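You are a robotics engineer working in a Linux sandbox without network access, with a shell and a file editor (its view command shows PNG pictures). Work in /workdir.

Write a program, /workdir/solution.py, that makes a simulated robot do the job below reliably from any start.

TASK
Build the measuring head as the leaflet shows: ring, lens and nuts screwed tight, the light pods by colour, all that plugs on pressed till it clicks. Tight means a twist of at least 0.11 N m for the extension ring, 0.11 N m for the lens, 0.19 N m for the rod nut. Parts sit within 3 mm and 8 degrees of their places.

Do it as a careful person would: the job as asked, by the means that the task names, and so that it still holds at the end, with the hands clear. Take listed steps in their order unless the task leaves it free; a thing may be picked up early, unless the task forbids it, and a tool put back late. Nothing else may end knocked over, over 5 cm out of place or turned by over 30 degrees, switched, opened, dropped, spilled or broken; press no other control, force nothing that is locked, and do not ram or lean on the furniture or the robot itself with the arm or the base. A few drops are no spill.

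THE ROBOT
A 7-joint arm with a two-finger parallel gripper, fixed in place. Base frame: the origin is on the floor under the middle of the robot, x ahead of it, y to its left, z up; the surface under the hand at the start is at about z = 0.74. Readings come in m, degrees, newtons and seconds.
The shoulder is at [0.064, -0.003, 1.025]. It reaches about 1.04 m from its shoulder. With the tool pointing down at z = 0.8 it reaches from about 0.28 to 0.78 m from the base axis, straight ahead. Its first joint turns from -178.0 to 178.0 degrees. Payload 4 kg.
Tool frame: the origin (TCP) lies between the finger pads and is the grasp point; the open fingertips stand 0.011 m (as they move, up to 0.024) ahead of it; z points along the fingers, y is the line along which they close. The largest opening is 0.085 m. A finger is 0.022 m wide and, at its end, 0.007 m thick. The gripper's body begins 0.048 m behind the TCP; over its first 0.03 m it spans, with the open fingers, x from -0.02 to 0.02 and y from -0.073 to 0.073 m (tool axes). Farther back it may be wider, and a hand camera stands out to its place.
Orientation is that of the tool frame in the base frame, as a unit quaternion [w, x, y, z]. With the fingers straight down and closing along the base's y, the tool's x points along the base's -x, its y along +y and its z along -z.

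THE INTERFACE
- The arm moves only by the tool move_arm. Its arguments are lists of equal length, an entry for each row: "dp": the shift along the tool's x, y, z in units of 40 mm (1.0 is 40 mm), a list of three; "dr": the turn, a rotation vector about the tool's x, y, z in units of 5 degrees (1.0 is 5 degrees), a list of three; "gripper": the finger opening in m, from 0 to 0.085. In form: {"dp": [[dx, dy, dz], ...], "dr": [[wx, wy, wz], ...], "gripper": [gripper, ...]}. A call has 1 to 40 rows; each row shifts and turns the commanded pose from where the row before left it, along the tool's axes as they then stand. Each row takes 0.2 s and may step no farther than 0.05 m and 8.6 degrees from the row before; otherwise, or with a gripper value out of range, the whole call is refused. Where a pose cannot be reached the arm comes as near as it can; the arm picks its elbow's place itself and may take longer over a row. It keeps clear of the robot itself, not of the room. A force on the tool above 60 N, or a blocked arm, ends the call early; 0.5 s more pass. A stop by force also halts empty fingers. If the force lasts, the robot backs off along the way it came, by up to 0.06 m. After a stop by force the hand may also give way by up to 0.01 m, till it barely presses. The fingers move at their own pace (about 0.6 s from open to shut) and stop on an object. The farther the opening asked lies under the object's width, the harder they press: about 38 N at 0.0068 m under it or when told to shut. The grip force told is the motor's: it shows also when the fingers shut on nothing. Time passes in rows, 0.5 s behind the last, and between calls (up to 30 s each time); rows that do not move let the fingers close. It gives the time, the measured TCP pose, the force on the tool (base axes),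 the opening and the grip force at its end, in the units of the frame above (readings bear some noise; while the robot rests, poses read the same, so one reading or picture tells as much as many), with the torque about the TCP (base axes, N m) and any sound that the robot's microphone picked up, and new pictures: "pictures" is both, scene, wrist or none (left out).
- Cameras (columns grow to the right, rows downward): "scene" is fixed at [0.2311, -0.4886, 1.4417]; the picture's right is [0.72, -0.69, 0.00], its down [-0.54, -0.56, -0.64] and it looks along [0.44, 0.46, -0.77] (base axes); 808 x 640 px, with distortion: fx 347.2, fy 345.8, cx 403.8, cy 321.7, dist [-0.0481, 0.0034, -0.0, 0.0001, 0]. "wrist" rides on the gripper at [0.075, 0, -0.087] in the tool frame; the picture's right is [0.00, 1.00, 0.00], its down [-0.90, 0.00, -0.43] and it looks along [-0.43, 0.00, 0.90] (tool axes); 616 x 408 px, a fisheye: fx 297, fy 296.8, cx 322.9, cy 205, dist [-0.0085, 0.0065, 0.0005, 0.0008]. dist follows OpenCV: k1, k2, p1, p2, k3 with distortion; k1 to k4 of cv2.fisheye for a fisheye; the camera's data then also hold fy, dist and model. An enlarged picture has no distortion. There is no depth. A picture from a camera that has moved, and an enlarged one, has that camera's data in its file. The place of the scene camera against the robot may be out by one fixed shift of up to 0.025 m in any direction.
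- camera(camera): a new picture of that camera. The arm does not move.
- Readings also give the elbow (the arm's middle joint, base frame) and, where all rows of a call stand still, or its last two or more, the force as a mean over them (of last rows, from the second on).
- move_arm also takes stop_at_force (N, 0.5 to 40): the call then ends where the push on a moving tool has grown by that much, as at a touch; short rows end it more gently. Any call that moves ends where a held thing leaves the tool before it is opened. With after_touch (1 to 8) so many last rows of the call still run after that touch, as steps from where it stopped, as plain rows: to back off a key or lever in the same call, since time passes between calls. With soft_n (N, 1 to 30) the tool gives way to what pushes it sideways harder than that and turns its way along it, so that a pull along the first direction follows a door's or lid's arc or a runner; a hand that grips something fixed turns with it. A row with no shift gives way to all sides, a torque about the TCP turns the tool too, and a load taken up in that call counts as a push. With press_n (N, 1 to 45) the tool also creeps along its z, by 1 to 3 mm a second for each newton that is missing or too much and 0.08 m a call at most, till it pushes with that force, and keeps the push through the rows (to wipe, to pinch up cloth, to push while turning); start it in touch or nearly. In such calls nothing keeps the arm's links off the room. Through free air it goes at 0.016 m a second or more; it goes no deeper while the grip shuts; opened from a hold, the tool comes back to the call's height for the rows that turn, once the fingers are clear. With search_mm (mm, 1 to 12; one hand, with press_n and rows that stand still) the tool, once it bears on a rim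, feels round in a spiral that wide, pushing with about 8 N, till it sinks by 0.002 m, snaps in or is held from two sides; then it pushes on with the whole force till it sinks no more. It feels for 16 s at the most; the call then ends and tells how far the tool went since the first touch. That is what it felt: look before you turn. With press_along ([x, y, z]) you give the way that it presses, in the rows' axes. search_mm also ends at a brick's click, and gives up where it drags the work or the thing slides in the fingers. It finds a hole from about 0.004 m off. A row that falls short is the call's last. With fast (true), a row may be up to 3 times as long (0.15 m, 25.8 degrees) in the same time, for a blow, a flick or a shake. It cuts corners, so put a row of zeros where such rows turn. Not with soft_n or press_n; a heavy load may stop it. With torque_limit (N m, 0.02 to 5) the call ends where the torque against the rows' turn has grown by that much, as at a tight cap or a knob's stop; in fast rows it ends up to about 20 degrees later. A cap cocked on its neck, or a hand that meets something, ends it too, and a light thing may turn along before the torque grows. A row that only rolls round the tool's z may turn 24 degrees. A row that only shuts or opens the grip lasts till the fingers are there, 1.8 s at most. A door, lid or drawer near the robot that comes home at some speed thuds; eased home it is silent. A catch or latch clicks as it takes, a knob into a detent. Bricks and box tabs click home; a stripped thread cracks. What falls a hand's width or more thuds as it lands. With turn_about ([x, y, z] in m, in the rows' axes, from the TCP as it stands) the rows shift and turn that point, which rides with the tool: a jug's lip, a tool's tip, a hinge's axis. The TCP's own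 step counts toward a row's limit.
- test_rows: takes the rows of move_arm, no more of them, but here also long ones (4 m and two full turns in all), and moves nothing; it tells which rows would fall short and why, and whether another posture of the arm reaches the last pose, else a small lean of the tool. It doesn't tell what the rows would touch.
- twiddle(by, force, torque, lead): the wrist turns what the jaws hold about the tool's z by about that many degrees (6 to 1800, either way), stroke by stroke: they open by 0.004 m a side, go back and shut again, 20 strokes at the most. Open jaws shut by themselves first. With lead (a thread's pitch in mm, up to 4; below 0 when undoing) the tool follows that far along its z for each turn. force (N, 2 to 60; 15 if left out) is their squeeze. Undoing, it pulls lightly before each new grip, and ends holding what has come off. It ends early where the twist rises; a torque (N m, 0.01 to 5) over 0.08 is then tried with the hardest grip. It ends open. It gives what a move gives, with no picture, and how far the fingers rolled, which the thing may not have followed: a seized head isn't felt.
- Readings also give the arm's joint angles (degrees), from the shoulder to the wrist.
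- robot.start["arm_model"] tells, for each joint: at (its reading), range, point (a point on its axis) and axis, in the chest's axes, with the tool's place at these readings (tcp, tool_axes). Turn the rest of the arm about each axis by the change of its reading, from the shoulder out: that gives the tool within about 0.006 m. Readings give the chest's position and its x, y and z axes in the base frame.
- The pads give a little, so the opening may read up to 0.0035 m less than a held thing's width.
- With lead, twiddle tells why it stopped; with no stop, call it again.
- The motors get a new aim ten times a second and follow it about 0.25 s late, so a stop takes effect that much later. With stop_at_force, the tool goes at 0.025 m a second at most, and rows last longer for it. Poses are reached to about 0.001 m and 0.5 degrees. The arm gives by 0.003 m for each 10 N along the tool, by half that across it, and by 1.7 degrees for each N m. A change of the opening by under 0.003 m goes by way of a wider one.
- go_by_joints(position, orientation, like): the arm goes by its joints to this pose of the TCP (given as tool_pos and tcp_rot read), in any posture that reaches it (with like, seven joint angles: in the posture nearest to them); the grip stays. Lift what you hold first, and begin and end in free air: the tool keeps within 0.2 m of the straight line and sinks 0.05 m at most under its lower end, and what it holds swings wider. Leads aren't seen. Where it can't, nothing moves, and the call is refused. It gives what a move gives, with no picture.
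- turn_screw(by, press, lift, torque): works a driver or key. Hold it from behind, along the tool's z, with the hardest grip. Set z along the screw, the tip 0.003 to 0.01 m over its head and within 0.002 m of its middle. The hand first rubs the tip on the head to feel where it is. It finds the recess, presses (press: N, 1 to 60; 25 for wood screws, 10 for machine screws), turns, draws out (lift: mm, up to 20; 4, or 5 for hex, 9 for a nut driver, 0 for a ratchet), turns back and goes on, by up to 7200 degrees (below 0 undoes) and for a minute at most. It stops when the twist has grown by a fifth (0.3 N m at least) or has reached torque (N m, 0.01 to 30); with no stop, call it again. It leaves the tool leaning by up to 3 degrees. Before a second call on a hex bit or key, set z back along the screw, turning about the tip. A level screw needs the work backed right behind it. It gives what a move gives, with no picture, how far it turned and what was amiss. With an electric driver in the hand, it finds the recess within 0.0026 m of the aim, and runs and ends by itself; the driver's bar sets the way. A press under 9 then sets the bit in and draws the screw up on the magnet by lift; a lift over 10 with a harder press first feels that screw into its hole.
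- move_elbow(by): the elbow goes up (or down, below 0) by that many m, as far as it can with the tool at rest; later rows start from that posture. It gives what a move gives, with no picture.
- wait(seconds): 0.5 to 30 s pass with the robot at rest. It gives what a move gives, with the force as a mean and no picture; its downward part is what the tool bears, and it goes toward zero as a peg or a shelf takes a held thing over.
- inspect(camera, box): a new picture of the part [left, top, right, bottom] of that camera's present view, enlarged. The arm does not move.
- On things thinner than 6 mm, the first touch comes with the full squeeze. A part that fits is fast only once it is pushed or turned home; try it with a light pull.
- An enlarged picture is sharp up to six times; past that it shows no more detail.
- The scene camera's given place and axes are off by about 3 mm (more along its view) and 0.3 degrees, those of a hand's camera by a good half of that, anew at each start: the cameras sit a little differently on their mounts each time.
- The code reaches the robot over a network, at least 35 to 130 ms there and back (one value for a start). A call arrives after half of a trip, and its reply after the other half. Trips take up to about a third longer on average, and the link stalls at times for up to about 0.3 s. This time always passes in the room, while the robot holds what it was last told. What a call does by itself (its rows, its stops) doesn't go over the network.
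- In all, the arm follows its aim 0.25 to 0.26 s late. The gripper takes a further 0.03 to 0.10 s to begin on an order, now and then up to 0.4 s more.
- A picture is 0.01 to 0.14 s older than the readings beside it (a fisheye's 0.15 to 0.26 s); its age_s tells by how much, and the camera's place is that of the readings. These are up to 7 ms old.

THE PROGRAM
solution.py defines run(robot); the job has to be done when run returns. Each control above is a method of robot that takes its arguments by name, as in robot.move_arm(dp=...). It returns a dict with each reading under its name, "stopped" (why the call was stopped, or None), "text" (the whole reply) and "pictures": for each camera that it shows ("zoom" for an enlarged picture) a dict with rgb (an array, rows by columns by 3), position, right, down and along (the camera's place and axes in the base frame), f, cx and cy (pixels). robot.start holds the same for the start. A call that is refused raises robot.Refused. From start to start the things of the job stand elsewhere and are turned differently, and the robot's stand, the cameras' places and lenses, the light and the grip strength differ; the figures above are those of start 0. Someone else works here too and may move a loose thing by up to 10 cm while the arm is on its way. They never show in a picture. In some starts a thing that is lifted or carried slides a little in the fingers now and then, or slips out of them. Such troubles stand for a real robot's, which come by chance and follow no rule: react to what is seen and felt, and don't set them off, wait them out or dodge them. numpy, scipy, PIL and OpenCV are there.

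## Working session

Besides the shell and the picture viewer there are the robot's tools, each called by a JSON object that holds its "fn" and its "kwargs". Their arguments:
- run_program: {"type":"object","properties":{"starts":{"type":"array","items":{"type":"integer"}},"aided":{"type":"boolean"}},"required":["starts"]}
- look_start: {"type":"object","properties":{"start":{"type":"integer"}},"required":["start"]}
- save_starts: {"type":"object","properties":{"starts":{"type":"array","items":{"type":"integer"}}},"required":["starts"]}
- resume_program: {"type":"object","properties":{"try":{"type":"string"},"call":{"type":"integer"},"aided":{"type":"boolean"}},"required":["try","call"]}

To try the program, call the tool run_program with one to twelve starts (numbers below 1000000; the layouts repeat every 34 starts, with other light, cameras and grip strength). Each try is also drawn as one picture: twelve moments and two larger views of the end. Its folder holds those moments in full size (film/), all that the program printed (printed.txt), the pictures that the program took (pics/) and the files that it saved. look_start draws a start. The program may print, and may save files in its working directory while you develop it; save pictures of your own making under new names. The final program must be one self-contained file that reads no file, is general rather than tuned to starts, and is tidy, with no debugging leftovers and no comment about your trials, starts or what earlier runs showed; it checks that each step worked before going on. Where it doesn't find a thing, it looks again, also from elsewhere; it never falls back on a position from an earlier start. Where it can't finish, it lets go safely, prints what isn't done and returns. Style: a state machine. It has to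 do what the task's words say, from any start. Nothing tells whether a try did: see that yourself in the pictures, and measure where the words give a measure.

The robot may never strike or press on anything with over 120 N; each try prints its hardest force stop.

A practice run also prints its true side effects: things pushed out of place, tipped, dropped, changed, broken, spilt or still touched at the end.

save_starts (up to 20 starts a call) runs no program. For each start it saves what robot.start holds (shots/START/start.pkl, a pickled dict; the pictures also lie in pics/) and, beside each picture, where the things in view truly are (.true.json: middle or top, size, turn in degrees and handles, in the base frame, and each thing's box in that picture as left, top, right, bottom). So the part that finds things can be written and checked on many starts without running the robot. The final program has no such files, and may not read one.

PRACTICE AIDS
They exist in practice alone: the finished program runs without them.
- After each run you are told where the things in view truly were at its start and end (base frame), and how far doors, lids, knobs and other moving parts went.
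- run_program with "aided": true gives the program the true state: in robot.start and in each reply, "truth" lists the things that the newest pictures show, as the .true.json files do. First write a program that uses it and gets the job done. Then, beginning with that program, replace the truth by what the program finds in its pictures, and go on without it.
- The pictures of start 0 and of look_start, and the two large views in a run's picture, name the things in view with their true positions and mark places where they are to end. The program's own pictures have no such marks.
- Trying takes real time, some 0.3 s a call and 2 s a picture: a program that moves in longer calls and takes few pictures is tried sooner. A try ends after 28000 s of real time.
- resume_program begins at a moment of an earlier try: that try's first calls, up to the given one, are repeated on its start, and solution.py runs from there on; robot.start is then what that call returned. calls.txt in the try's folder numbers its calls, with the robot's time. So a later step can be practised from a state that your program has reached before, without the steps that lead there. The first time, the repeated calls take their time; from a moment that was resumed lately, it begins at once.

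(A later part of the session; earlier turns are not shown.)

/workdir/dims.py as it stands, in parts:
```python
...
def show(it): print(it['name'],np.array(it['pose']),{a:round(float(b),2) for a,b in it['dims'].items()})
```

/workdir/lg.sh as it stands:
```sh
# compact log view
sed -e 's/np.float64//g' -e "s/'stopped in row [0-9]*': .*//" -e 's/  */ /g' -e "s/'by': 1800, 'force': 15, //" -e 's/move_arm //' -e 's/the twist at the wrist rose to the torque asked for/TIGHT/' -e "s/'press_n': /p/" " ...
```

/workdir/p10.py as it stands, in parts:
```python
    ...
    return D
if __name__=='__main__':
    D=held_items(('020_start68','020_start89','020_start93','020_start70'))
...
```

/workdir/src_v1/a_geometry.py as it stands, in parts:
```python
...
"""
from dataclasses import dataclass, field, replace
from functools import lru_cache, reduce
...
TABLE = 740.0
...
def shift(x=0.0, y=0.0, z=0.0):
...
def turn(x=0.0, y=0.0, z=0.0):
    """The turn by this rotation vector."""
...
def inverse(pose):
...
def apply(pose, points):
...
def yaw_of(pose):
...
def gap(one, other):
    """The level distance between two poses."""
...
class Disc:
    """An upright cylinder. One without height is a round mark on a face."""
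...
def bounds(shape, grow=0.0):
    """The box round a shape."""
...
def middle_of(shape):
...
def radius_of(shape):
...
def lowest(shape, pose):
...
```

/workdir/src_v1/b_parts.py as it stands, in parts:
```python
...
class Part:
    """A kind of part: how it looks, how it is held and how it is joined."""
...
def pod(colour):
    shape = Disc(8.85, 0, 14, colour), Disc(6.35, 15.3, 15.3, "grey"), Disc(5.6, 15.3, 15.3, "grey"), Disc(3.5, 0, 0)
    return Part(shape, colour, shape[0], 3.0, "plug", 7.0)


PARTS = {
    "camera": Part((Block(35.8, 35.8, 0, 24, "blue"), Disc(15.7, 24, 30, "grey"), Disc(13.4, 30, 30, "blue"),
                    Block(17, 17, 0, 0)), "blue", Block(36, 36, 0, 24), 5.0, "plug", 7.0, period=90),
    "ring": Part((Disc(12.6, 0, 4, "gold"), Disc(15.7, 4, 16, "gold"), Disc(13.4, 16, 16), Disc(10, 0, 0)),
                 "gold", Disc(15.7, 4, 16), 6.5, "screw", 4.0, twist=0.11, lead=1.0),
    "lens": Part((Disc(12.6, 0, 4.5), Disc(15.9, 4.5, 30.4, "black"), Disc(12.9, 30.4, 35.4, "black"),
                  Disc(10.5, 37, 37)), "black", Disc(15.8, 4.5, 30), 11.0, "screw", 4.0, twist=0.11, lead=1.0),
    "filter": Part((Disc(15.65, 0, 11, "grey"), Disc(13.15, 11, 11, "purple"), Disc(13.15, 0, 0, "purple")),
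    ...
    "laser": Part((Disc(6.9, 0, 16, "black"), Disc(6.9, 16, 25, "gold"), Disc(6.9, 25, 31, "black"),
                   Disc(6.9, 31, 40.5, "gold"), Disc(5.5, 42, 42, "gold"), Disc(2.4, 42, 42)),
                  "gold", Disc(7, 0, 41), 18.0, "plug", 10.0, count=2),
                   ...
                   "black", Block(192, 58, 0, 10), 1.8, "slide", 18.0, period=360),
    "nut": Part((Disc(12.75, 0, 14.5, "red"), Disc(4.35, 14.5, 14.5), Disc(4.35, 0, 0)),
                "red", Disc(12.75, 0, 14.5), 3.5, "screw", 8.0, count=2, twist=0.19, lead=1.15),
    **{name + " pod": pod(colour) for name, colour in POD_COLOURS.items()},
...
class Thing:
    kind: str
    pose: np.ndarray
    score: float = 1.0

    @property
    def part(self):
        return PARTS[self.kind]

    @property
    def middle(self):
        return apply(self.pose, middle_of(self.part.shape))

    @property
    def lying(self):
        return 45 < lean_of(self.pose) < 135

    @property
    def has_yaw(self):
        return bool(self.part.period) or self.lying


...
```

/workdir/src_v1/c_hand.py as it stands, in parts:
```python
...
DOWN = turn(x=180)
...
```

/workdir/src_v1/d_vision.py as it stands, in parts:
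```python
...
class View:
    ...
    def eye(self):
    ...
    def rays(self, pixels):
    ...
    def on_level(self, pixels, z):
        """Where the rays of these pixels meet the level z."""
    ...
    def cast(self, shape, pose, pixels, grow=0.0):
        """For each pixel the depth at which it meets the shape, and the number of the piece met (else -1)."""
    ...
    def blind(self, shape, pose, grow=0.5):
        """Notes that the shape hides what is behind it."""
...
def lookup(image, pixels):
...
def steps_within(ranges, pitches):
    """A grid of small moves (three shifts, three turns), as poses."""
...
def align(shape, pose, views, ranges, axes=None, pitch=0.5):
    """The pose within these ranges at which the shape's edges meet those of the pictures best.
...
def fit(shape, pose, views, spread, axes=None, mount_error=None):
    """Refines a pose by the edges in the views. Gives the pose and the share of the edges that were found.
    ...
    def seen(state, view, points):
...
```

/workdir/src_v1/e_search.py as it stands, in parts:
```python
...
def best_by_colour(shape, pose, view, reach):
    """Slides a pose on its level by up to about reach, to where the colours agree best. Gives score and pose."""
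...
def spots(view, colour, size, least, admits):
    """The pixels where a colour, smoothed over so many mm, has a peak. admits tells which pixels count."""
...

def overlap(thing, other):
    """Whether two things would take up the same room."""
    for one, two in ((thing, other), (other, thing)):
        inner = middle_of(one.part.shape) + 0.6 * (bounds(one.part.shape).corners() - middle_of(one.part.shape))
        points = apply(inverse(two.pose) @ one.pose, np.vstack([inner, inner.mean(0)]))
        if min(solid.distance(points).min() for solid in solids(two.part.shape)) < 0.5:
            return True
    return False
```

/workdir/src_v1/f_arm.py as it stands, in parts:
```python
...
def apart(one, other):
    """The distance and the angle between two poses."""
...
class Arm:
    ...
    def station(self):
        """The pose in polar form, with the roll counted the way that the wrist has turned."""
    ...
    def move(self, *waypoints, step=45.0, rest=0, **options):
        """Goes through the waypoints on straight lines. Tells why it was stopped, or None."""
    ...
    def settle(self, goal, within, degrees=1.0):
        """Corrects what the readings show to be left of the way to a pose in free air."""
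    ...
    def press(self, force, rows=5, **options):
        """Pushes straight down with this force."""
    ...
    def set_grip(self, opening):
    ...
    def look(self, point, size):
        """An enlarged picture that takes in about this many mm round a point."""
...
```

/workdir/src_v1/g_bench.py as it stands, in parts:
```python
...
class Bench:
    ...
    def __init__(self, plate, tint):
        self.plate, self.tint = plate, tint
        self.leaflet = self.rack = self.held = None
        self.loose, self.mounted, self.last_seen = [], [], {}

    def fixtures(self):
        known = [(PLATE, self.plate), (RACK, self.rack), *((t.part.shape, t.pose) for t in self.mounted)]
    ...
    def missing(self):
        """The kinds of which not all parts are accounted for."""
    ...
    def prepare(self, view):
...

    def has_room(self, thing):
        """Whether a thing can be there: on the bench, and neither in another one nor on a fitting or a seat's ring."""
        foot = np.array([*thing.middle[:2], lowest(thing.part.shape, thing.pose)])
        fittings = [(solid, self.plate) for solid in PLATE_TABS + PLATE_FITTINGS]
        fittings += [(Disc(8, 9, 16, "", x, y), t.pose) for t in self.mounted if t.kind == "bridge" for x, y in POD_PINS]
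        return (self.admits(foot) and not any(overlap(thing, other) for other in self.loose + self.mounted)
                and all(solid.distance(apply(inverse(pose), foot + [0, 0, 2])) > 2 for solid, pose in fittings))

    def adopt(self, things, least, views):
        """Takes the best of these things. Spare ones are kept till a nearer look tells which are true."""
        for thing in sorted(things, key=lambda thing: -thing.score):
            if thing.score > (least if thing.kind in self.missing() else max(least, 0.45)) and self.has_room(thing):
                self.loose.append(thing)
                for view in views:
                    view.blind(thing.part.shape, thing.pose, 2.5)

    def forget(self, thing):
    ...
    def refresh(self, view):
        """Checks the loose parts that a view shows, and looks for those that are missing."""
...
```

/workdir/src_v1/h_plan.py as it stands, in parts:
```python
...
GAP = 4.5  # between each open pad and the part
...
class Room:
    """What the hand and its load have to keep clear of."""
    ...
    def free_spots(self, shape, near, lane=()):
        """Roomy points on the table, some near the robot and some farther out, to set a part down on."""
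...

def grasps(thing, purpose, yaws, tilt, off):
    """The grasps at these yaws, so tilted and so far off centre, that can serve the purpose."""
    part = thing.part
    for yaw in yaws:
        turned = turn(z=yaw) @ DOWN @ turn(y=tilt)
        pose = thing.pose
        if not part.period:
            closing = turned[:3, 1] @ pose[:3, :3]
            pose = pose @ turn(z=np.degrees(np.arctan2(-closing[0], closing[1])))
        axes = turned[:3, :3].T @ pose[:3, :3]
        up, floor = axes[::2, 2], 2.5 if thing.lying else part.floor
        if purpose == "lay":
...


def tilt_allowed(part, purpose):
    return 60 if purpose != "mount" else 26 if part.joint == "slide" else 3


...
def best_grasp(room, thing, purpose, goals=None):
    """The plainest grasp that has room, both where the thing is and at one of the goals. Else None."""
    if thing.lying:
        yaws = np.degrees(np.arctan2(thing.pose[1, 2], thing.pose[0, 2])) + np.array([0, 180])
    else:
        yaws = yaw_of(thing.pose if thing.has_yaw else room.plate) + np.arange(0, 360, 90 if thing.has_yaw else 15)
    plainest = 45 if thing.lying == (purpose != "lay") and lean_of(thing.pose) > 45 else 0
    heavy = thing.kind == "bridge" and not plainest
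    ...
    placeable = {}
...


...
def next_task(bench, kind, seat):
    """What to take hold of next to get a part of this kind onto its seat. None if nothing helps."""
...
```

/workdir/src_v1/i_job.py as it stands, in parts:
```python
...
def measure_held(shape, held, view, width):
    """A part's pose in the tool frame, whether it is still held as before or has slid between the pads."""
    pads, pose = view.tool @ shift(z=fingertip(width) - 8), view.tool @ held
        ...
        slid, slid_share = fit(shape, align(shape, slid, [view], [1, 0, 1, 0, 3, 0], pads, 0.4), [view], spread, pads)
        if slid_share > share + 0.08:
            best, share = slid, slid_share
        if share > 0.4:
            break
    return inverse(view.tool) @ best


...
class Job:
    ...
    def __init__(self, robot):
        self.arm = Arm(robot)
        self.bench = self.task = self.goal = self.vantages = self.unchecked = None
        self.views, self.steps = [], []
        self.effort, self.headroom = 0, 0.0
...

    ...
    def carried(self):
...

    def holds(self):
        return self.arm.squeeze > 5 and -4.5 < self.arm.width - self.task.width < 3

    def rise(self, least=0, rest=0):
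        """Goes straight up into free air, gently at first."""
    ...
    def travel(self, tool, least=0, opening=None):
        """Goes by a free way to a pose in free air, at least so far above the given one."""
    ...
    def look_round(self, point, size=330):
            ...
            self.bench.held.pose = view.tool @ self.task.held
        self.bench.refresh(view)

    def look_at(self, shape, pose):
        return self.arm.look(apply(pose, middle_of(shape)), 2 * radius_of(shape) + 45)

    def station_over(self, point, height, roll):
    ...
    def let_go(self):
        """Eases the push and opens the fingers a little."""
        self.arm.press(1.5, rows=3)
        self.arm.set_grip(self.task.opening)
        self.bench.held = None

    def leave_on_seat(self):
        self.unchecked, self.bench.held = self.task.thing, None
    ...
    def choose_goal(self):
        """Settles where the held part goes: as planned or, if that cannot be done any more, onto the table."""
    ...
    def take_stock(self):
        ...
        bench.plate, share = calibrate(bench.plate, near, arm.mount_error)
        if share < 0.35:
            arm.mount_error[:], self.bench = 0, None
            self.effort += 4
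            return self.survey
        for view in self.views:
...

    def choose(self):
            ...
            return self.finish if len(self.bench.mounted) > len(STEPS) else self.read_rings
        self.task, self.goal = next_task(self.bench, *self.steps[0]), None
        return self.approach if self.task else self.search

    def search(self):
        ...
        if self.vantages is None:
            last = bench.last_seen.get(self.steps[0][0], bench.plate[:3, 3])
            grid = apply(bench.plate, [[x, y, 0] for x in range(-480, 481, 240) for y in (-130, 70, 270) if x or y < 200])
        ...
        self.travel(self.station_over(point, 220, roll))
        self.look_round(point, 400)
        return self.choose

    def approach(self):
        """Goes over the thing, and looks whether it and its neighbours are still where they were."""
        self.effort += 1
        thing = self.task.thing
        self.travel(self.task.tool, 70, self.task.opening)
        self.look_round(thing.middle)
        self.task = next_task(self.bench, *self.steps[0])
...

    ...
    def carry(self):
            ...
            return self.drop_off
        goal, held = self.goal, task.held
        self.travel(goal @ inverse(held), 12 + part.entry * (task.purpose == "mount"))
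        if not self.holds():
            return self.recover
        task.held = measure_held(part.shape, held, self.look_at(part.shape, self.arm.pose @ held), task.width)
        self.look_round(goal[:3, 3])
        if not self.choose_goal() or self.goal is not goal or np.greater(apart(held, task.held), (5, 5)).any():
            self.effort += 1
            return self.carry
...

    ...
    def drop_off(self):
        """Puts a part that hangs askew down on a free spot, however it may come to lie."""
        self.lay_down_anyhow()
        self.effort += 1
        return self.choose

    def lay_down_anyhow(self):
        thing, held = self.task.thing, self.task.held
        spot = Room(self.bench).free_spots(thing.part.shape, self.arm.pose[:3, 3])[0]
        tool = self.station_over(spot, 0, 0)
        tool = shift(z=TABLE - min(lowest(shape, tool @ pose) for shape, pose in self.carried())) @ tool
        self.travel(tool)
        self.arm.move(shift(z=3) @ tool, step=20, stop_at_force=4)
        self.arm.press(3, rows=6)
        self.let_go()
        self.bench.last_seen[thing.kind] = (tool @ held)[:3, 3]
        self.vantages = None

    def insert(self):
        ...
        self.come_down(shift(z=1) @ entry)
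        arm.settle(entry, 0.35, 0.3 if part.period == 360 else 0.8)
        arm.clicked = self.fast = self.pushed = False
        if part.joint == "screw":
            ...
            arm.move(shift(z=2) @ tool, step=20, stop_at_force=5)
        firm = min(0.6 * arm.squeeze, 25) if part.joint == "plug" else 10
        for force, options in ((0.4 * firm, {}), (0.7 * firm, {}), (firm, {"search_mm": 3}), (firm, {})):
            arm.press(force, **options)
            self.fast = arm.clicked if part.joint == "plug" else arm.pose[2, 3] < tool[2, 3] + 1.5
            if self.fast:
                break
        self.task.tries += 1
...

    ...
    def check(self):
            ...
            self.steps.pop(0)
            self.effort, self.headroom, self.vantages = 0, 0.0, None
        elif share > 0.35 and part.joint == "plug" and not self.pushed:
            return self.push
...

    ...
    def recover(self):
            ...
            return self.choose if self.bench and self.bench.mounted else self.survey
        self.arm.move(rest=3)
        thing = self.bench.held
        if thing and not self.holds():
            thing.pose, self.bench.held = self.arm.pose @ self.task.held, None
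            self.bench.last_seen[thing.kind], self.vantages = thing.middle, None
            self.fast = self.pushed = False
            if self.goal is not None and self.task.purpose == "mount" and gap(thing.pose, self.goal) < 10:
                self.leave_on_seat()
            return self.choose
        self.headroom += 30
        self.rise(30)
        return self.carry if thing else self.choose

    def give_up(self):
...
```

```bash
cd /workdir; grep -h -o "measure_resting pic[0-9]* [a-z ]* moved.*share [0-9.]*" runs/020_*/log.txt | sed -E 's/measure_resting pic[0-9]* (.*) moved.*share/\1/' | sort | awk '{k=$1; if(NF>2)k=$1" "$2; a[k]=a[k]" "$NF} END{for(k in a)print k,a[k]}'; grep -h -o "measure_seated.*share [0-9.]*" runs/020_*/log.txt | awk '{printf "%s ",$NF}'; echo; grep -h " new " runs/020_*/log.txt | sed 's/np.float64//g' | cut -c1-900 | head -30; sh lg.sh runs/020_start70/log.txt 220 | tail -42
```

```text
camera  0.72 0.74 0.75 0.76 0.76 0.84
blue pod  0.63 0.72 0.81
red pod  0.69 0.69 0.71 0.81
driver  0.62 0.64 0.75 0.79
nut  0.65 0.71 0.73 0.75 0.76 0.77 0.79 0.79 0.81
green pod  0.67 0.70 0.87 0.92
ring  0.66 0.81 0.83 0.85
tube  0.79 0.79 0.79 0.82 0.83 0.88
lens  0.76 0.77 0.81 0.86
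laser  0.64 0.72 0.74 0.74 0.75 0.76 0.77 0.77 0.79 0.79
bridge  0.41 0.78 0.80 0.84 0.84 0.84
filter  0.79 0.82 0.88 0.89
white pod  0.71 0.71 0.73 0.78 0.79
0.72 0.72 0.79 0.88 0.69 0.84 0.79 0.78 0.81 0.79 0.73 0.77 0.76 0.85 0.91 0.83 0.75 0.73 0.73 0.79 0.79 0.74 0.83 0.88 0.71 0.78 0.76 0.69 0.64 0.77 0.86 0.89 0.79 0.79 0.86 0.88 0.74 0.82 0.82 0.89 0.70 0.80 0.81 0.71 0.65 0.78 0.89 0.91 0.80 0.90 0.88 0.85 
   50 c28       pic18 new [('bridge', [405.0, 86.0, 0.0], 0, 0.61), ('camera', [-199.0, -160.0, 0.0], 0, 0.58), ('lens', [-298.0, -52.0, 0.0], 0, 0.64), ('filter', [-378.0, 113.0, 0.0], 0, 0.71), ('driver', [-154.0, -41.0, 0.0], 0, 0.66), ('nut', [134.0, 84.0, 0.0], 0, 0.67), ('nut', [202.0, 105.0, 0.0], 0, 0.64), ('ring', [-227.0, -92.0, 0.0], 0, 0.58), ('laser', [-252.0, -152.0, 0.0], 0, 0.65), ('laser', [-296.0, -146.0, 0.0], 0, 0.57), ('red pod', [218.0, 59.0, 0.0], 0, 0.61), ('green pod', [100.0, -114.0, -0.0], 0, 0.69), ('blue pod', [278.0, -35.0, 0.0], 0, 0.69), ('tube', [-320.0, 35.0, 10.0], 0, 0.82), ('tube', [-366.0, 32.0, 10.0], 0, 0.72), ('white pod', [148.0, 23.0, 0.0], 0, 0.61)] gone [] missing []
   54 c28       pic18 new [('bridge', [336.0, 181.0, 0.0], 0, 0.64), ('camera', [-198.0, -189.0, 0.0], 0, 0.58), ('lens', [-289.0, 12.0, 0.0], 0, 0.56), ('filter', [-69.0, 85.0, 0.0], 0, 0.79), ('driver', [-178.0, -15.0, 0.0], 0, 0.61), ('nut', [72.0, -90.0, 0.0], 0, 0.7), ('nut', [195.0, 29.0, 0.0], 0, 0.64), ('ring', [-110.0, -117.0, 0.0], 0, 0.58), ('laser', [8.0, -99.0, 0.0], 0, 0.62), ('laser', [-216.0, -8.0, 0.0], 0, 0.6), ('red pod', [275.0, -136.0, -0.0], 0, 0.57), ('green pod', [162.0, -138.0, 0.0], 0, 0.59), ('blue pod', [253.0, 8.0, 0.0], 0, 0.63), ('tube', [-373.0, 126.0, 10.0], 0, 0.73), ('tube', [-328.0, 117.0, 10.0], 0, 0.71), ('white pod',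 [93.0, 92.0, 0.0], 0, 0.59)] gone [] missing []
   94 c39       pic21 new [('camera', [-219.0, -153.0, 0.0], 0, 0.54)] gone [] missing []
  276 c107      pic37 new [('lens', [-320.0, -33.0, 0.0], 0, 0.49)] gone [] missing []
   46 c28       pic18 new [('bridge', [183.0, 159.0, 0.0], 0, 0.66), ('camera', [-405.0, -141.0, 0.0], 0, 0.7), ('lens', [-301.0, -187.0, 0.0], 0, 0.64), ('filter', [-122.0, 99.0, 0.0], 0, 0.6), ('driver', [-290.0, -51.0, 0.0], 0, 0.55), ('nut', [88.0, -139.0, 0.0], 0, 0.78), ('nut', [245.0, 48.0, 0.0], 0, 0.66), ('ring', [-190.0, -86.0, 0.0], 0, 0.61), ('laser', [-225.0, 148.0, 0.0], 0, 0.64), ('red pod', [161.0, -109.0, 0.0], 0, 0.71), ('green pod', [151.0, 49.0, 0.0], 0, 0.73), ('blue pod', [290.0, -216.0, 0.0], 0, 0.73), ('tube', [-327.0, 60.0, 10.0], 0, 0.56), ('tube', [-281.0, 59.0, 10.0], 0, 0.54), ('white pod', [270.0, -166.0, 0.0], 0, 0.58), ('laser', [112.0, 9.0, 7.0], 90, 0.49)] gone [] missing []
   47 c28       pic18 new [('bridge', [278.0, 138.0, 0.0], 0, 0.67), ('camera', [33.0, -171.0, 0.0], 0, 0.63), ('lens', [-392.0, -48.0, 0.0], 0, 0.68), ('filter', [-402.0, 10.0, 0.0], 0, 0.64), ('driver', [-258.0, -188.0, 0.0], 0, 0.62), ('nut', [303.0, 39.0, 0.0], 0, 0.69), ('nut', [192.0, 52.0, 0.0], 0, 0.67), ('ring', [-183.0, -100.0, 0.0], 0, 0.59), ('laser', [-97.0, -123.0, 0.0], 0, 0.66), ('laser', [-414.0, 90.0, 0.0], 0, 0.61), ('red pod', [227.0, -180.0, 0.0], 0, 0.64), ('green pod', [148.0, -31.0, 0.0], 0, 0.69), ('blue pod', [348.0, -40.0, 0.0], 0, 0.7), ('tube', [-326.0, 0.0, 10.0], 0, 0.67), ('tube', [-285.0, 21.0, 10.0], 0, 0.65), ('white pod', [236.0, -137.0, 0.0], 0, 0.54)] gone [] missing []
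  621 c289      pic82 new [('bridge', [246.0, 50.0, 0.0], 0, 0.68)] gone [] missing []
 110 c50 measure_held pic24 middle [ 0.76 0.3 15.59] change [-0.2 0.3 0.22] turn [ 0.06 -0.32 0.08] share 0.76 TRUE-EST [-0.1 0.2 0.3] tilt 0 yaw 120.0
 110 c51 SET_DOWN camera roll5 tilt10 j[24, 41, -3, 85, 3, 64, 2] e3
 116 c53 {p4.0} off [ 0.7 -0. 0. ] F [-0.32, -0.19, 2.28] w 35.7 39.7 
 122 c59 GRASP camera mount r477 az25 z769 roll5 tilt0 e4
 126 c62 measure_resting pic28 camera moved [-0.36 -0.23] share 0.75 TRUE-EST [0.3 0.4 0. ] tilt 0 yaw 120.0
 136 c67 measure_held pic29 middle [-0.63 0.25 14.37] change [-0.22 0.25 0.18] turn [-0.05 -0.23 0.08] share 0.82 TRUE-EST [ 0.2 0.3 -0.1] tilt 0 yaw 90.0
 136 c68 INSERT camera roll25 tilt0 j[-22, 35, 4, 97, -4, 48, 28] e4
 147 c76 {p9.336} off [-0.2 -0.2 0.1] F [-0.8, 0.4, 4.52] w 35.8 39.3 {'heard': 'snap'}
 151 c80 measure_seated pic31 off [ 0.04 0.27 -0.18] share 0.75 TRUE-EST [0.2 0.2 0. ] tilt 0 yaw 90.0
 154 c82 GRASP ring mount r325 az-16 z770 roll1 tilt0 e1
 157 c84 measure_resting pic33 ring moved [-1.33 0.62] share 0.66 TRUE-EST [0.3 0.1 0. ] tilt 0 yaw 135.0
 170 c95 measure_held pic34 middle [ 0.02 0.31 22.06] change [ 0.34 0.31 -0.23] turn [ 0.01 0.26 -0. ] share 0.81 TRUE-EST [ 0. 0.6 -0.7] tilt 0 yaw 120.0
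 170 c96 INSERT ring roll-5 tilt0 j[-17, 34, 12, 97, -9, 50, 3] e1
 178 c101 {p5.0} off [-0.1 -0. 2.8] F [-0.9, 0.34, 3.23] w 32.2 39.8 
 242 c102 twiddle {'torque': 0.2, 'lead': 1.0} off [ 0. -0.3 0.4] F [-0.25, -0.26, -0.07] w 48.0 0.1 {'fingers rolled': 920.0, 'strokes': 6}
 268 c103 twiddle {'torque': 0.2, 'lead': 1.0} off [0.3 0.2 0.2] F [0.05, 0.05, -0.03] w 48.0 0.1 {'stopped': 'TIGHT', 'fingers rolled': 144.0, 'strokes': 3}
 270 c105 measure_seated pic36 off [ 0.19 -0.25 0.51] share 0.73 TRUE-EST [0.2 0.2 0. ] tilt 0 yaw 122.0
 276 c107 FORGET pic37 lens 0.0
 276 c107 pic37 new [('lens', [-320.0, -33.0, 0.0], 0, 0.49)] gone [] missing []
 278 c109 GRASP lens mount r411 az17 z775 roll-2 tilt0 e2
 282 c112 measure_resting pic39 lens moved [ 0.16 -0.77] share 0.76 TRUE-EST [ 0.3 0.3 -0.5] tilt 0 yaw -15.0
 291 c118 measure_held pic40 middle [ 0.23 0.17 15.8 ] change [-0.24 0.17 -0.3 ] turn [-0.04 0.29 0. ] share 0.66 TRUE-EST [-0.4 0.2 -0. ] tilt 1 yaw -60.0
 291 c119 INSERT lens roll-5 tilt0 j[-18, 34, 11, 98, -8, 49, 2] e2
 301 c127 {p5.0} off [0. 0.1 3. ] F [-1.27, 0.19, 3.31] w 31.5 39.3 
 364 c128 twiddle {'torque': 0.2, 'lead': 1.0} off [ 0. -0.1 2.6] F [-0.2, -0.14, -0.35] w 47.2 0.0 {'fingers rolled': 920.0, 'strokes': 6}
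 390 c129 twiddle {'torque': 0.2, 'lead': 1.0} off [0.9 0.3 2.9] F [0.22, -0.11, -0.11] w 46.4 0.0 {'stopped': 'TIGHT', 'fingers rolled': 143.0, 'strokes': 3}
 392 c131 measure_seated pic42 off [ 0.4 -0.26 0.61] share 0.73 TRUE-EST [0.2 0.2 0.5] tilt 0 yaw -60.0
 397 c133 GRASP filter mount r530 az-14 z766 roll-1 tilt0 e1
 401 c135 measure_resting pic44 filter moved [ 0.3 -0.15] share 0.88 TRUE-EST [ 0.3 0.7 -0.5] tilt 0 yaw 162.0
 407 c140 measure_held pic45 middle [-0.13 0.3 20.73] change [ 0.34 0.3 -0.57] turn [ 0. -0.03 -0. ] share 0.91 TRUE-EST [-0.7 0.8 -0.4] tilt 1 yaw 147.0
 407 c141 INSERT filter roll-5 tilt0 j[-18, 32, 10, 96, -6, 53, 1] e1
 417 c149 {p9.575999999999999} off [ 0.3 -0.1 0.9] F [-1.46, 0.3, 5.71] w 32.0 39.7 {'heard': 'snap'}
 421 c153 measure_seated pic47 off [-0.1 0.06 0.76] share 0.79 TRUE-EST [0.2 0.2 0.5] tilt 0 yaw 147.0
 425 c155 GRASP driver mount r417 az-3 z765 roll81 tilt0 e1
 429 c158 measure_resting pic49 driver moved [-1.89 0.46] share 0.64 TRUE-EST [0.1 0.9 0. ] tilt 0 yaw 168.0
 439 c164 measure_held pic50 middle [ 0.5 0.24 15.44] change [ 0.27 0.24 -0.26] turn [-0.09 0.44 -0.05] share 0.60 TRUE-EST [ 0.6 -0.2 -0.5] tilt 1 yaw 90.0
 439 c165 INSERT driver roll28 tilt0 j[-26, 29, 2, 104, 0, 47, 28] e1
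 443 c166 REFUSED 0.0 is not a number from 1 to 45
 443 c166 GIVE_UP e1
 452 c169 {} off [ 45.9 319.6 0.2] F [-0.6, 0.1, 0.4] w 32.4 39.9 {'stopped': "stopped in row 4: the force on the tool changed by as much as was asked; the commanded pose now lies on the row's line, as far along as the t
 454 c170 {p3.0} off [ 46. 319.6 0.2] F [-0.68, -0.05, 2.86] w 32.4 39.9 
 458 c173 END real 880 s cpu 51 pics 51
```

```bash
cd /workdir; cat > edit1.py <<'EOF'
import re
def sub(f,a,b,n=1):
    s=open('src/'+f).read(); assert s.count(a)>=1,(f,a); assert n!=1 or s.count(a)==1,(f,a,s.count(a)); open('src/'+f,'w').write(s.replace(a,b))
if __name__=='__main__':
    sub('a_geometry.py','dataclass, field, replace','dataclass, replace')
    sub('b_parts.py','''    shape = Disc(8.85, 0, 14, colour), Disc(6.35, 15.3, 15.3, "grey"), Disc(5.6, 15.3, 15.3, "grey"), Disc(3.5, 0, 0)
    return Part(shape, colour, shape[0], 3.0, "plug", 7.0)''','''    return Part((Disc(8.9, 0, 8, colour), Disc(8.9, 8, 14.2, colour), Disc(6.5, 15.5, 15.5, "grey"),
                 Disc(5.5, 15.5, 15.5, "grey"), Disc(3.5, 0, 0)), colour, Disc(8.85, 0, 14), 3.0, "plug", 7.0)''')
    sub('b_parts.py','''Disc(15.9, 4.5, 30.4, "black"), Disc(12.9, 30.4, 35.4, "black"),
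                  Disc(10.5, 37, 37)), "black",''','''Disc(15.9, 4.5, 16.8, "black"), Disc(15.9, 16.8, 18.1),
                  Disc(15.9, 18.1, 30.4, "black"), Disc(12.9, 30.4, 35.4, "black"), Disc(10.5, 37, 37)),
                 "black",''')
    sub('b_parts.py','''Disc(6.9, 31, 40.5, "gold"), Disc(5.5, 42, 42, "gold"), Disc(2.4, 42, 42)),''','''Disc(6.7, 31, 41, "gold"), Disc(6.9, 10.5, 10.5, "black"), Disc(2.5, 41.6, 41.6)),''')
    sub('b_parts.py','''Part((Disc(12.75, 0, 14.5, "red"), Disc(4.35, 14.5, 14.5), Disc(4.35, 0, 0)),
                "red", Disc(12.75, 0, 14.5),''','''Part((Disc(8, 0, 3, "red"), Disc(12.75, 3, 14.5, "red"), Disc(4.4, 14.5, 14.5), Disc(4.4, 0, 0)),
                "red", Disc(12.75, 3, 14.5),''')
    sub('b_parts.py','''    score: float = 1.0

    @property
    def part''','''    score: float = 1.0
    examined: bool = False  # whether it has been measured from several sides

    @property
    def part''')
    sub('e_search.py','''def overlap(thing, other):''','''def attitudes(part, pitch):
    """Turns, about so many degrees apart, that cover the ways in which a part may come to lie."""
    for lean in np.arange(0, 181 if part.period < 360 else 60, pitch):
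        for way in np.linspace(0, 360, int(360 * np.sin(np.radians(lean)) / pitch) + 1, endpoint=False):
            yield from (turn(z=way) @ turn(y=lean) @ turn(z=spin) for spin in np.arange(0, part.period or 1, pitch))


def triangulated(shape, pose, views, reach):
    """Shifts a pose to where its colours agree best with views from several sides. Gives score and pose."""
    scores, poses = zip(*(best_by_colour(shape, pose, view, reach) for view in views))
    ways = [apply(slid, middle_of(shape)) - view.eye for slid, view in zip(poses, views)]
    across = [(score ** 2 + 0.01) * (np.eye(3) - np.outer(way, way) / (way @ way)) for score, way in zip(scores, ways)]
    point = np.linalg.solve(sum(across), sum(flat @ view.eye for flat, view in zip(across, views)))
    return np.mean(scores), shift(*point - apply(pose, middle_of(shape))) @ pose


def tumbled(part, point, views):
    """The pose of a part that lies anyhow near a point, and the share of its edges that the views show."""
    shape, middle, spin = part.shape, shift(*middle_of(part.shape)), bool(part.period)

    def best(centres, reach, count=1):
        trials = [triangulated(shape, centre @ inverse(middle), views, reach) for centre in centres]
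        return [pose @ middle for _, pose in sorted(trials, key=lambda trial: -trial[0])[:count]]

    point = best([shift(*point) @ attitude for attitude in attitudes(part, 45)], 30)[0][:3, 3]
    found = []
    for centre in best([shift(*point) @ attitude for attitude in attitudes(part, 18)], 5, 10):
        for swing in (9, 4):
            centre = best(centre @ steps_within([0, 0, 0, swing, swing, swing * spin], [swing] * 6), 2)[0]
        pose = centre @ inverse(middle)
        for ranges in ([2, 2, 2, 0, 0, 0], [0, 0, 0, 8, 8, 8 * spin], [1, 1, 1, 0, 0, 0]):
            pose = align(shape, pose, views, ranges, pose @ middle, max(0.5, radius_of(shape) / 50))
        found.append(fit(shape, pose, views, [1, 1, 1, 3, 3, 3 * spin], pose @ middle))
    return max(found, key=lambda trial: trial[1])


def overlap(thing, other):''')
    sub('g_bench.py','''        self.loose, self.mounted, self.last_seen = [], [], {}
''','''        self.loose, self.mounted, self.last_seen = [], [], {}
        self.refuted = []  # points at which a close look has shown nothing
''')
    sub('g_bench.py','''    def has_room(self, thing):''','''    def lead(self, kind, view):
        """The point where the view has most of this kind's colour that nothing known accounts for, or None."""
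        part = PARTS[kind]
        known = self.fixtures() + [(thing.part.shape, thing.pose) for thing in self.loose]

        def admits(pixels):
            alike = [view.cast([solid for solid in shape if solid.colour in (part.key, "")], pose, pixels, 2.0)[1]
                     for shape, pose in known]
            return (np.max(alike, 0) < 0) & self.admits(view.on_level(pixels, TABLE))

        for pixel in spots(view, part.key, bounds(part.shape).width, 0.15, admits):
            depth = min(lookup(view.cover, pixel / view.COARSE), view.depth(view.on_level(pixel, TABLE)))
            point = view.eye + view.rays(pixel) * (depth - 12)
            if point[2] < TABLE + 130 and not self.is_refuted(point):
                return point
        return None

    def is_refuted(self, point):
        return any(np.linalg.norm(point - other) < 20 for other in self.refuted)

    def has_room(self, thing):''')
    sub('g_bench.py','''            if thing.score > (least if thing.kind in self.missing() else max(least, 0.45)) and self.has_room(thing):''',
     '''            wanted = thing.kind in self.missing() and not self.is_refuted(thing.middle)
            if thing.score > (least if wanted else max(least, 0.45)) and self.has_room(thing):''')
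    sub('h_plan.py','''def grasps(thing, purpose, yaws, tilt, off):
    """The grasps at these yaws, so tilted and so far off centre, that can serve the purpose."""
    part = thing.part
    for yaw in yaws:
        turned = turn(z=yaw) @ DOWN @ turn(y=tilt)
        pose = thing.pose
        if not part.period:
            closing = turned[:3, 1] @ pose[:3, :3]
            pose = pose @ turn(z=np.degrees(np.arctan2(-closing[0], closing[1])))
''','''def closing_yaws(thing, plate):
    """The tool's yaws at which the pads close on the sides of a thing."""
    axes = thing.pose[:3, :3].T
    if thing.part.period:
        ways = [np.cross(axis, [0, 0, 1]) for axis in axes[:2] if abs(axis[2]) < np.abs(axes[:2, 2]).min() + 0.05]
    elif abs(axes[2, 2]) < 0.997:
        ways = axes[2:]
    else:
        return yaw_of(plate) + np.arange(0, 360, 15)
    return [np.degrees(np.arctan2(way[1], way[0])) + side for way in ways for side in (0, 180)]


def squared(thing, closing):
    """The pose that a thing takes between pads that close along this direction."""
    middle = shift(*middle_of(thing.part.shape))
    centre = thing.pose @ middle
    if not thing.part.period:
        centre = centre @ turn(z=np.degrees(np.arctan2(-closing @ centre[:3, 0], closing @ centre[:3, 1])))
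    way = closing @ centre[:3, :3]
    return centre @ turn(*np.degrees(np.cross(np.round(way) * [1, 1, 0], way))) @ inverse(middle)


def grasps(thing, purpose, yaws, tilt, off):
    """The grasps at these yaws, so tilted and so far off centre, that can serve the purpose."""
    part = thing.part
    for yaw in yaws:
        turned = turn(z=yaw) @ DOWN @ turn(y=tilt)
        pose = squared(thing, turned[:3, 1])
''')
    sub('h_plan.py','''    return 60 if purpose != "mount" else 26 if part.joint == "slide" else 3''','''    return {"slide": 26, "plug": 3, "screw": 1}[part.joint] if purpose == "mount" else 60''')
    sub('h_plan.py','''    if thing.lying:
        yaws = np.degrees(np.arctan2(thing.pose[1, 2], thing.pose[0, 2])) + np.array([0, 180])
    else:
        yaws = yaw_of(thing.pose if thing.has_yaw else room.plate) + np.arange(0, 360, 90 if thing.has_yaw else 15)
''','''    yaws = closing_yaws(thing, room.plate)
''')
    # ---- job
    sub('i_job.py','''    """A part's pose in the tool frame, whether it is still held as before or has slid between the pads."""''','''    """A part's pose in the tool frame, as before or after a slide between the pads, and the share of its edges found."""''')
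    sub('i_job.py','''        if slid_share > share + 0.08:
            best, share = slid, slid_share
        if share > 0.4:
            break
    return inverse(view.tool) @ best''','''        if slid_share > 1.15 * share:
            best, share = slid, slid_share
        if share > 0.5:
            break
    return inverse(view.tool) @ best, share''')
    sub('i_job.py','''        self.bench = self.task = self.goal = self.vantages = self.unchecked = None
''','''        self.bench = self.task = self.goal = self.unchecked = None
        self.sought = self.vantages = self.lead = None
''')
    sub('i_job.py','''        self.bench.refresh(view)

''','''        self.bench.refresh(view)
        return view

''')
    sub('i_job.py','''        self.arm.set_grip(self.task.opening)
        self.bench.held = None

''','''        self.arm.set_grip(max(self.task.opening, self.arm.width + 2 * GAP))
        self.bench.held = None

    def lose(self):
        """Notes that the part has left the fingers about here, and has to be found again."""
        thing, self.bench.held = self.task.thing, None
        thing.pose = self.arm.pose @ self.task.held
        self.bench.last_seen[thing.kind], self.bench.refuted = thing.middle, []
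        self.sought, self.vantages = thing.kind, None

    def measure_slide(self):
        """Measures how the part lies in the fingers. Tells how far it has slid and turned; endless if it is not seen."""
        task, shape, before = self.task, self.task.thing.part.shape, self.task.held
        held, share = measure_held(shape, before, self.look_at(shape, self.arm.pose @ before), task.width)
        if share < 0.35:
            return np.inf
        task.held = held
        distance, angle = apart(before, held)
        return max(distance, angle / 2.5)

''')
    sub('i_job.py','''        self.task, self.goal = next_task(self.bench, *self.steps[0]), None
        return self.approach if self.task else self.search
''','''        missing = self.bench.missing()
        if self.sought not in missing:
            self.sought = self.steps[0][0]
        self.task, self.goal = None if self.sought in missing else next_task(self.bench, *self.steps[0]), None
        if self.task is None:
            return self.search
        self.vantages = None
        return self.approach
''')
    sub('i_job.py','''bench.last_seen.get(self.steps[0][0], bench''','''bench.last_seen.get(self.sought, bench''')
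    sub('i_job.py','''        self.look_round(point, 400)
        return self.choose
''','''        view = self.look_round(point, 400)
        self.lead = bench.lead(self.sought, view) if self.sought in bench.missing() else None
        return self.choose if self.lead is None else self.examine

    def examine(self):
        """Looks from three sides at a place where the sought part may lie askew or on top of something."""
        bench, part, views = self.bench, PARTS[self.sought], []
        for roll in np.copysign(90, self.arm.station[3]) * np.array([1, 0, -1]):
            self.travel(self.station_over(self.lead, self.lead[2] - TABLE + 110, roll))
            views.append(bench.prepare(self.arm.look(self.lead, 2 * radius_of(part.shape) + 100)))
            for thing in bench.loose:
                views[-1].blind(thing.part.shape, thing.pose)
        pose, share = tumbled(part, self.lead, views)
        if share > 0.45:
            bench.loose.append(Thing(self.sought, pose, examined=True))
        else:
            bench.refuted.append(self.lead)
        return self.choose
''')
    sub('i_job.py','''        if share < 0.35:
            bench.forget(thing)
            return self.choose
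        tool, thing.pose''','''        if share < (0.35 if thing.examined else 0.5):
            bench.forget(thing)
            self.sought, self.lead = thing.kind, thing.middle
            return self.examine if share > 0.15 else self.choose
        tool, thing.pose''')
    sub('i_job.py','''        goal, held = self.goal, task.held
        self.travel(goal @ inverse(held), 12 + part.entry * (task.purpose == "mount"))
        if not self.holds():
            return self.recover
        task.held = measure_held(part.shape, held, self.look_at(part.shape, self.arm.pose @ held), task.width)
        self.look_round(goal[:3, 3])
        if not self.choose_goal() or self.goal is not goal or np.greater(apart(held, task.held), (5, 5)).any():
''','''        goal = self.goal
        self.travel(goal @ inverse(task.held), 12 + part.entry * (task.purpose == "mount"))
        slide = self.measure_slide()
        if np.isinf(slide) or not self.holds():
            return self.drop_off
        self.look_round(goal[:3, 3])
        if not self.choose_goal() or self.goal is not goal or slide > 3:
''')
    sub('i_job.py','''        self.lay_down_anyhow()
        self.effort += 1
        return self.choose
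''','''        self.effort += 1
        self.lay_down_anyhow()
        return self.choose
''')
    sub('i_job.py','''        thing, held = self.task.thing, self.task.held
        spot = Room(self.bench).free_spots(thing.part.shape, self.arm.pose[:3, 3])[0]
        tool = self.station_over(spot, 0, 0)
        tool = shift(z=TABLE - min(lowest(shape, tool @ pose) for shape, pose in self.carried())) @ tool
        self.travel(tool)
        self.arm.move(shift(z=3) @ tool, step=20, stop_at_force=4)
        self.arm.press(3, rows=6)
        self.let_go()
        self.bench.last_seen[thing.kind] = (tool @ held)[:3, 3]
        self.vantages = None
''','''        self.arm.move(rest=3)
        if self.has_load():
            spot = Room(self.bench).free_spots(self.task.thing.part.shape, self.arm.pose[:3, 3])[0]
            tool = self.station_over(spot, 0, 0)
            tool = shift(z=TABLE - min(lowest(shape, tool @ pose) for shape, pose in self.carried())) @ tool
            self.travel(tool)
            self.arm.move(shift(z=3) @ tool, step=20, stop_at_force=4)
            self.arm.press(3, rows=6)
            self.let_go()
        self.lose()
''')
    sub('i_job.py','''    def holds(self):
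        return self.arm.squeeze > 5 and -4.5 < self.arm.width - self.task.width < 3
''','''    def has_load(self):
        return self.arm.squeeze > 5 and self.arm.width > 9

    def holds(self):
        """Whether the part is between the pads the way that was planned."""
        return self.has_load() and -4.5 < self.arm.width - self.task.width < 3
''')
    sub('i_job.py','''        arm.settle(entry, 0.35, 0.3 if part.period == 360 else 0.8)
        arm.clicked''','''        arm.settle(entry, 0.45, 0.3 if part.period == 360 else 0.8)
        if not self.holds() or self.measure_slide() > 1:
            return self.recover
        firm = min(0.6 * arm.squeeze, 25) if part.joint == "plug" else 10
        arm.clicked''')
    sub('i_job.py','''        firm = min(0.6 * arm.squeeze, 25) if part.joint == "plug" else 10
        for force, options in ((0.4 * firm, {}), (0.7 * firm, {}), (firm, {"search_mm": 3}), (firm, {})):
            arm.press(force, **options)
''','''        for force, options in ((0.4 * firm, {}), (0.7 * firm, {}), (firm, {"search_mm": 3}), (firm, {})):
            if not self.holds():
                return self.recover
            arm.press(force, **options)
''')
    sub('i_job.py','''            self.effort, self.headroom, self.vantages = 0, 0.0, None
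''','''            self.effort, self.headroom, bench.refuted = 0, 0.0, []
''')
    sub('i_job.py','''        thing = self.bench.held
        if thing and not self.holds():
            thing.pose, self.bench.held = self.arm.pose @ self.task.held, None
            self.bench.last_seen[thing.kind], self.vantages = thing.middle, None
            self.fast = self.pushed = False
            if self.goal is not None and self.task.purpose == "mount" and gap(thing.pose, self.goal) < 10:
                self.leave_on_seat()
            return self.choose
        self.headroom += 30
        self.rise(30)
        return self.carry if thing else self.choose
''','''        if self.bench.held and not self.has_load():
            self.lose()
            self.fast = self.pushed = False
            if self.goal is not None and self.task.purpose == "mount" and gap(self.task.thing.pose, self.goal) < 10:
                self.leave_on_seat()
            return self.choose
        self.headroom += 30
        self.rise(30)
        return self.choose if not self.bench.held else self.carry if self.holds() else self.drop_off
''')
EOF
python edit1.py; grep -n "vantages" src/i_job.py; cat mock.py | head -80
```

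```text
72:        self.sought = self.vantages = self.lead = None
145:        self.sought, self.vantages = thing.kind, None
229:        self.vantages = None
235:        if self.vantages is None:
239:            self.vantages = [(points[0], -90), *((point, roll) for roll in (90, -90) for point in points)]
240:        if not self.vantages:
242:        point, roll = self.vantages.pop(0)
# kinematic smoke test of the state machine (vision stubbed)
import sys,pickle,os,numpy as np
os.makedirs('/tmp/mock',exist_ok=True); sys.path.insert(0,'/workdir'); os.chdir('/tmp/mock')
import solution as S
from solution import *
s=int(sys.argv[1]); PL=pickle.load(open('/workdir/plates.pkl','rb')); FX=pickle.load(open('/workdir/fix.pkl','rb'))
start=pickle.load(open(f'/workdir/shots/{s%34}/start.pkl','rb'))
class R:
    class Refused(Exception): pass
    def __init__(r):
        r.start=start; r.pose=Arm(r).pose; r.t=0; r.w=85; r.sq=0
    def reply(r,**k):
        x,y,z,w=Rotation.from_matrix(r.pose[:3,:3]).as_quat()
        return {'stopped':None,'time':r.t,'tool_pos':r.pose[:3,3]/1000,'tcp_rot':[w,x,y,z],'width':r.w/1000,'gripper_force':r.sq,'joint angles':[0,10,0,80,0,80,polar(r.pose)[3]],'contact_force':[0,0,0],**k}
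    def move_arm(r,dp,dr,gripper,**o):
        import json; json.dumps([dp,dr,gripper,o]); J=S._J[0]; k={}
        assert len(dp)<=40
        for p,q in zip(dp,dr):
            assert np.linalg.norm(p)*40<=50 and np.linalg.norm(q)*5<=8.6
            r.pose=r.pose@nudge([*np.array(p)*40,*np.array(q)*5]); r.t+=max(0.2,np.linalg.norm(p)*40/25 if 'stop_at_force' in o else 0)
        r.t+=0.6; g=gripper[-1]*1000
        r.w,r.sq=(J.task.width,37) if g==0 and isinstance(J.task,Grasp) else (g,0)
        if o.get('press_n',0)>2 and J.bench.held:
            r.pose[2,3]=(J.goal@inverse(J.task.held))[2,3]
            if o['press_n']>12 and (J.task.thing.kind!='camera'): k['heard']='snap'
        if o.get('press_n',0)>24 and not J.bench.held: k['heard']='snap'
        return r.reply(**k)
    def twiddle(r,**o):
        import json; json.dumps(o); r.w+=13; r.sq=0; r.t+=100; return r.reply(stopped='the twist rose to the torque')
    def inspect(r,camera,box):
        c=r.pose@MOUNT; return r.reply(pictures={'zoom':dict(rgb=np.full((60,60,3),99,np.uint8),f=60.,cx=30,cy=30,position=c[:3,3]/1000,right=c[:3,0],down=c[:3,1],along=c[:3,2])})
S.table_tint=lambda v:PL[s][1]; S.find_plate=lambda v:(1,PL[s][0]); S.find_leaflet=lambda v,p:(1,FX[s][0]); S.find_rack=lambda v,a:(1,FX[s][1])
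S.calibrate=lambda p,v,m:(p,1); S.measure_resting=lambda t,v:(t.pose,1); S.measure_held=lambda sh,h,v,w:h; S.measure_seated=lambda p,s,v:(s,1)
S.pod_steps=lambda b,v:[(n+' pod',b@shift(x,y,10)) for n,(x,y) in zip(POD_COLOURS,POD_PINS)]
def search(b,v):
    if not b.loose and not b.mounted: b.loose=[Thing(*t) for t in pickle.load(open(f'/workdir/b{s}.pkl','rb'))]
Bench.search=search; Bench.refresh=lambda b,v:b.prepare(v)
S.run(R())
```

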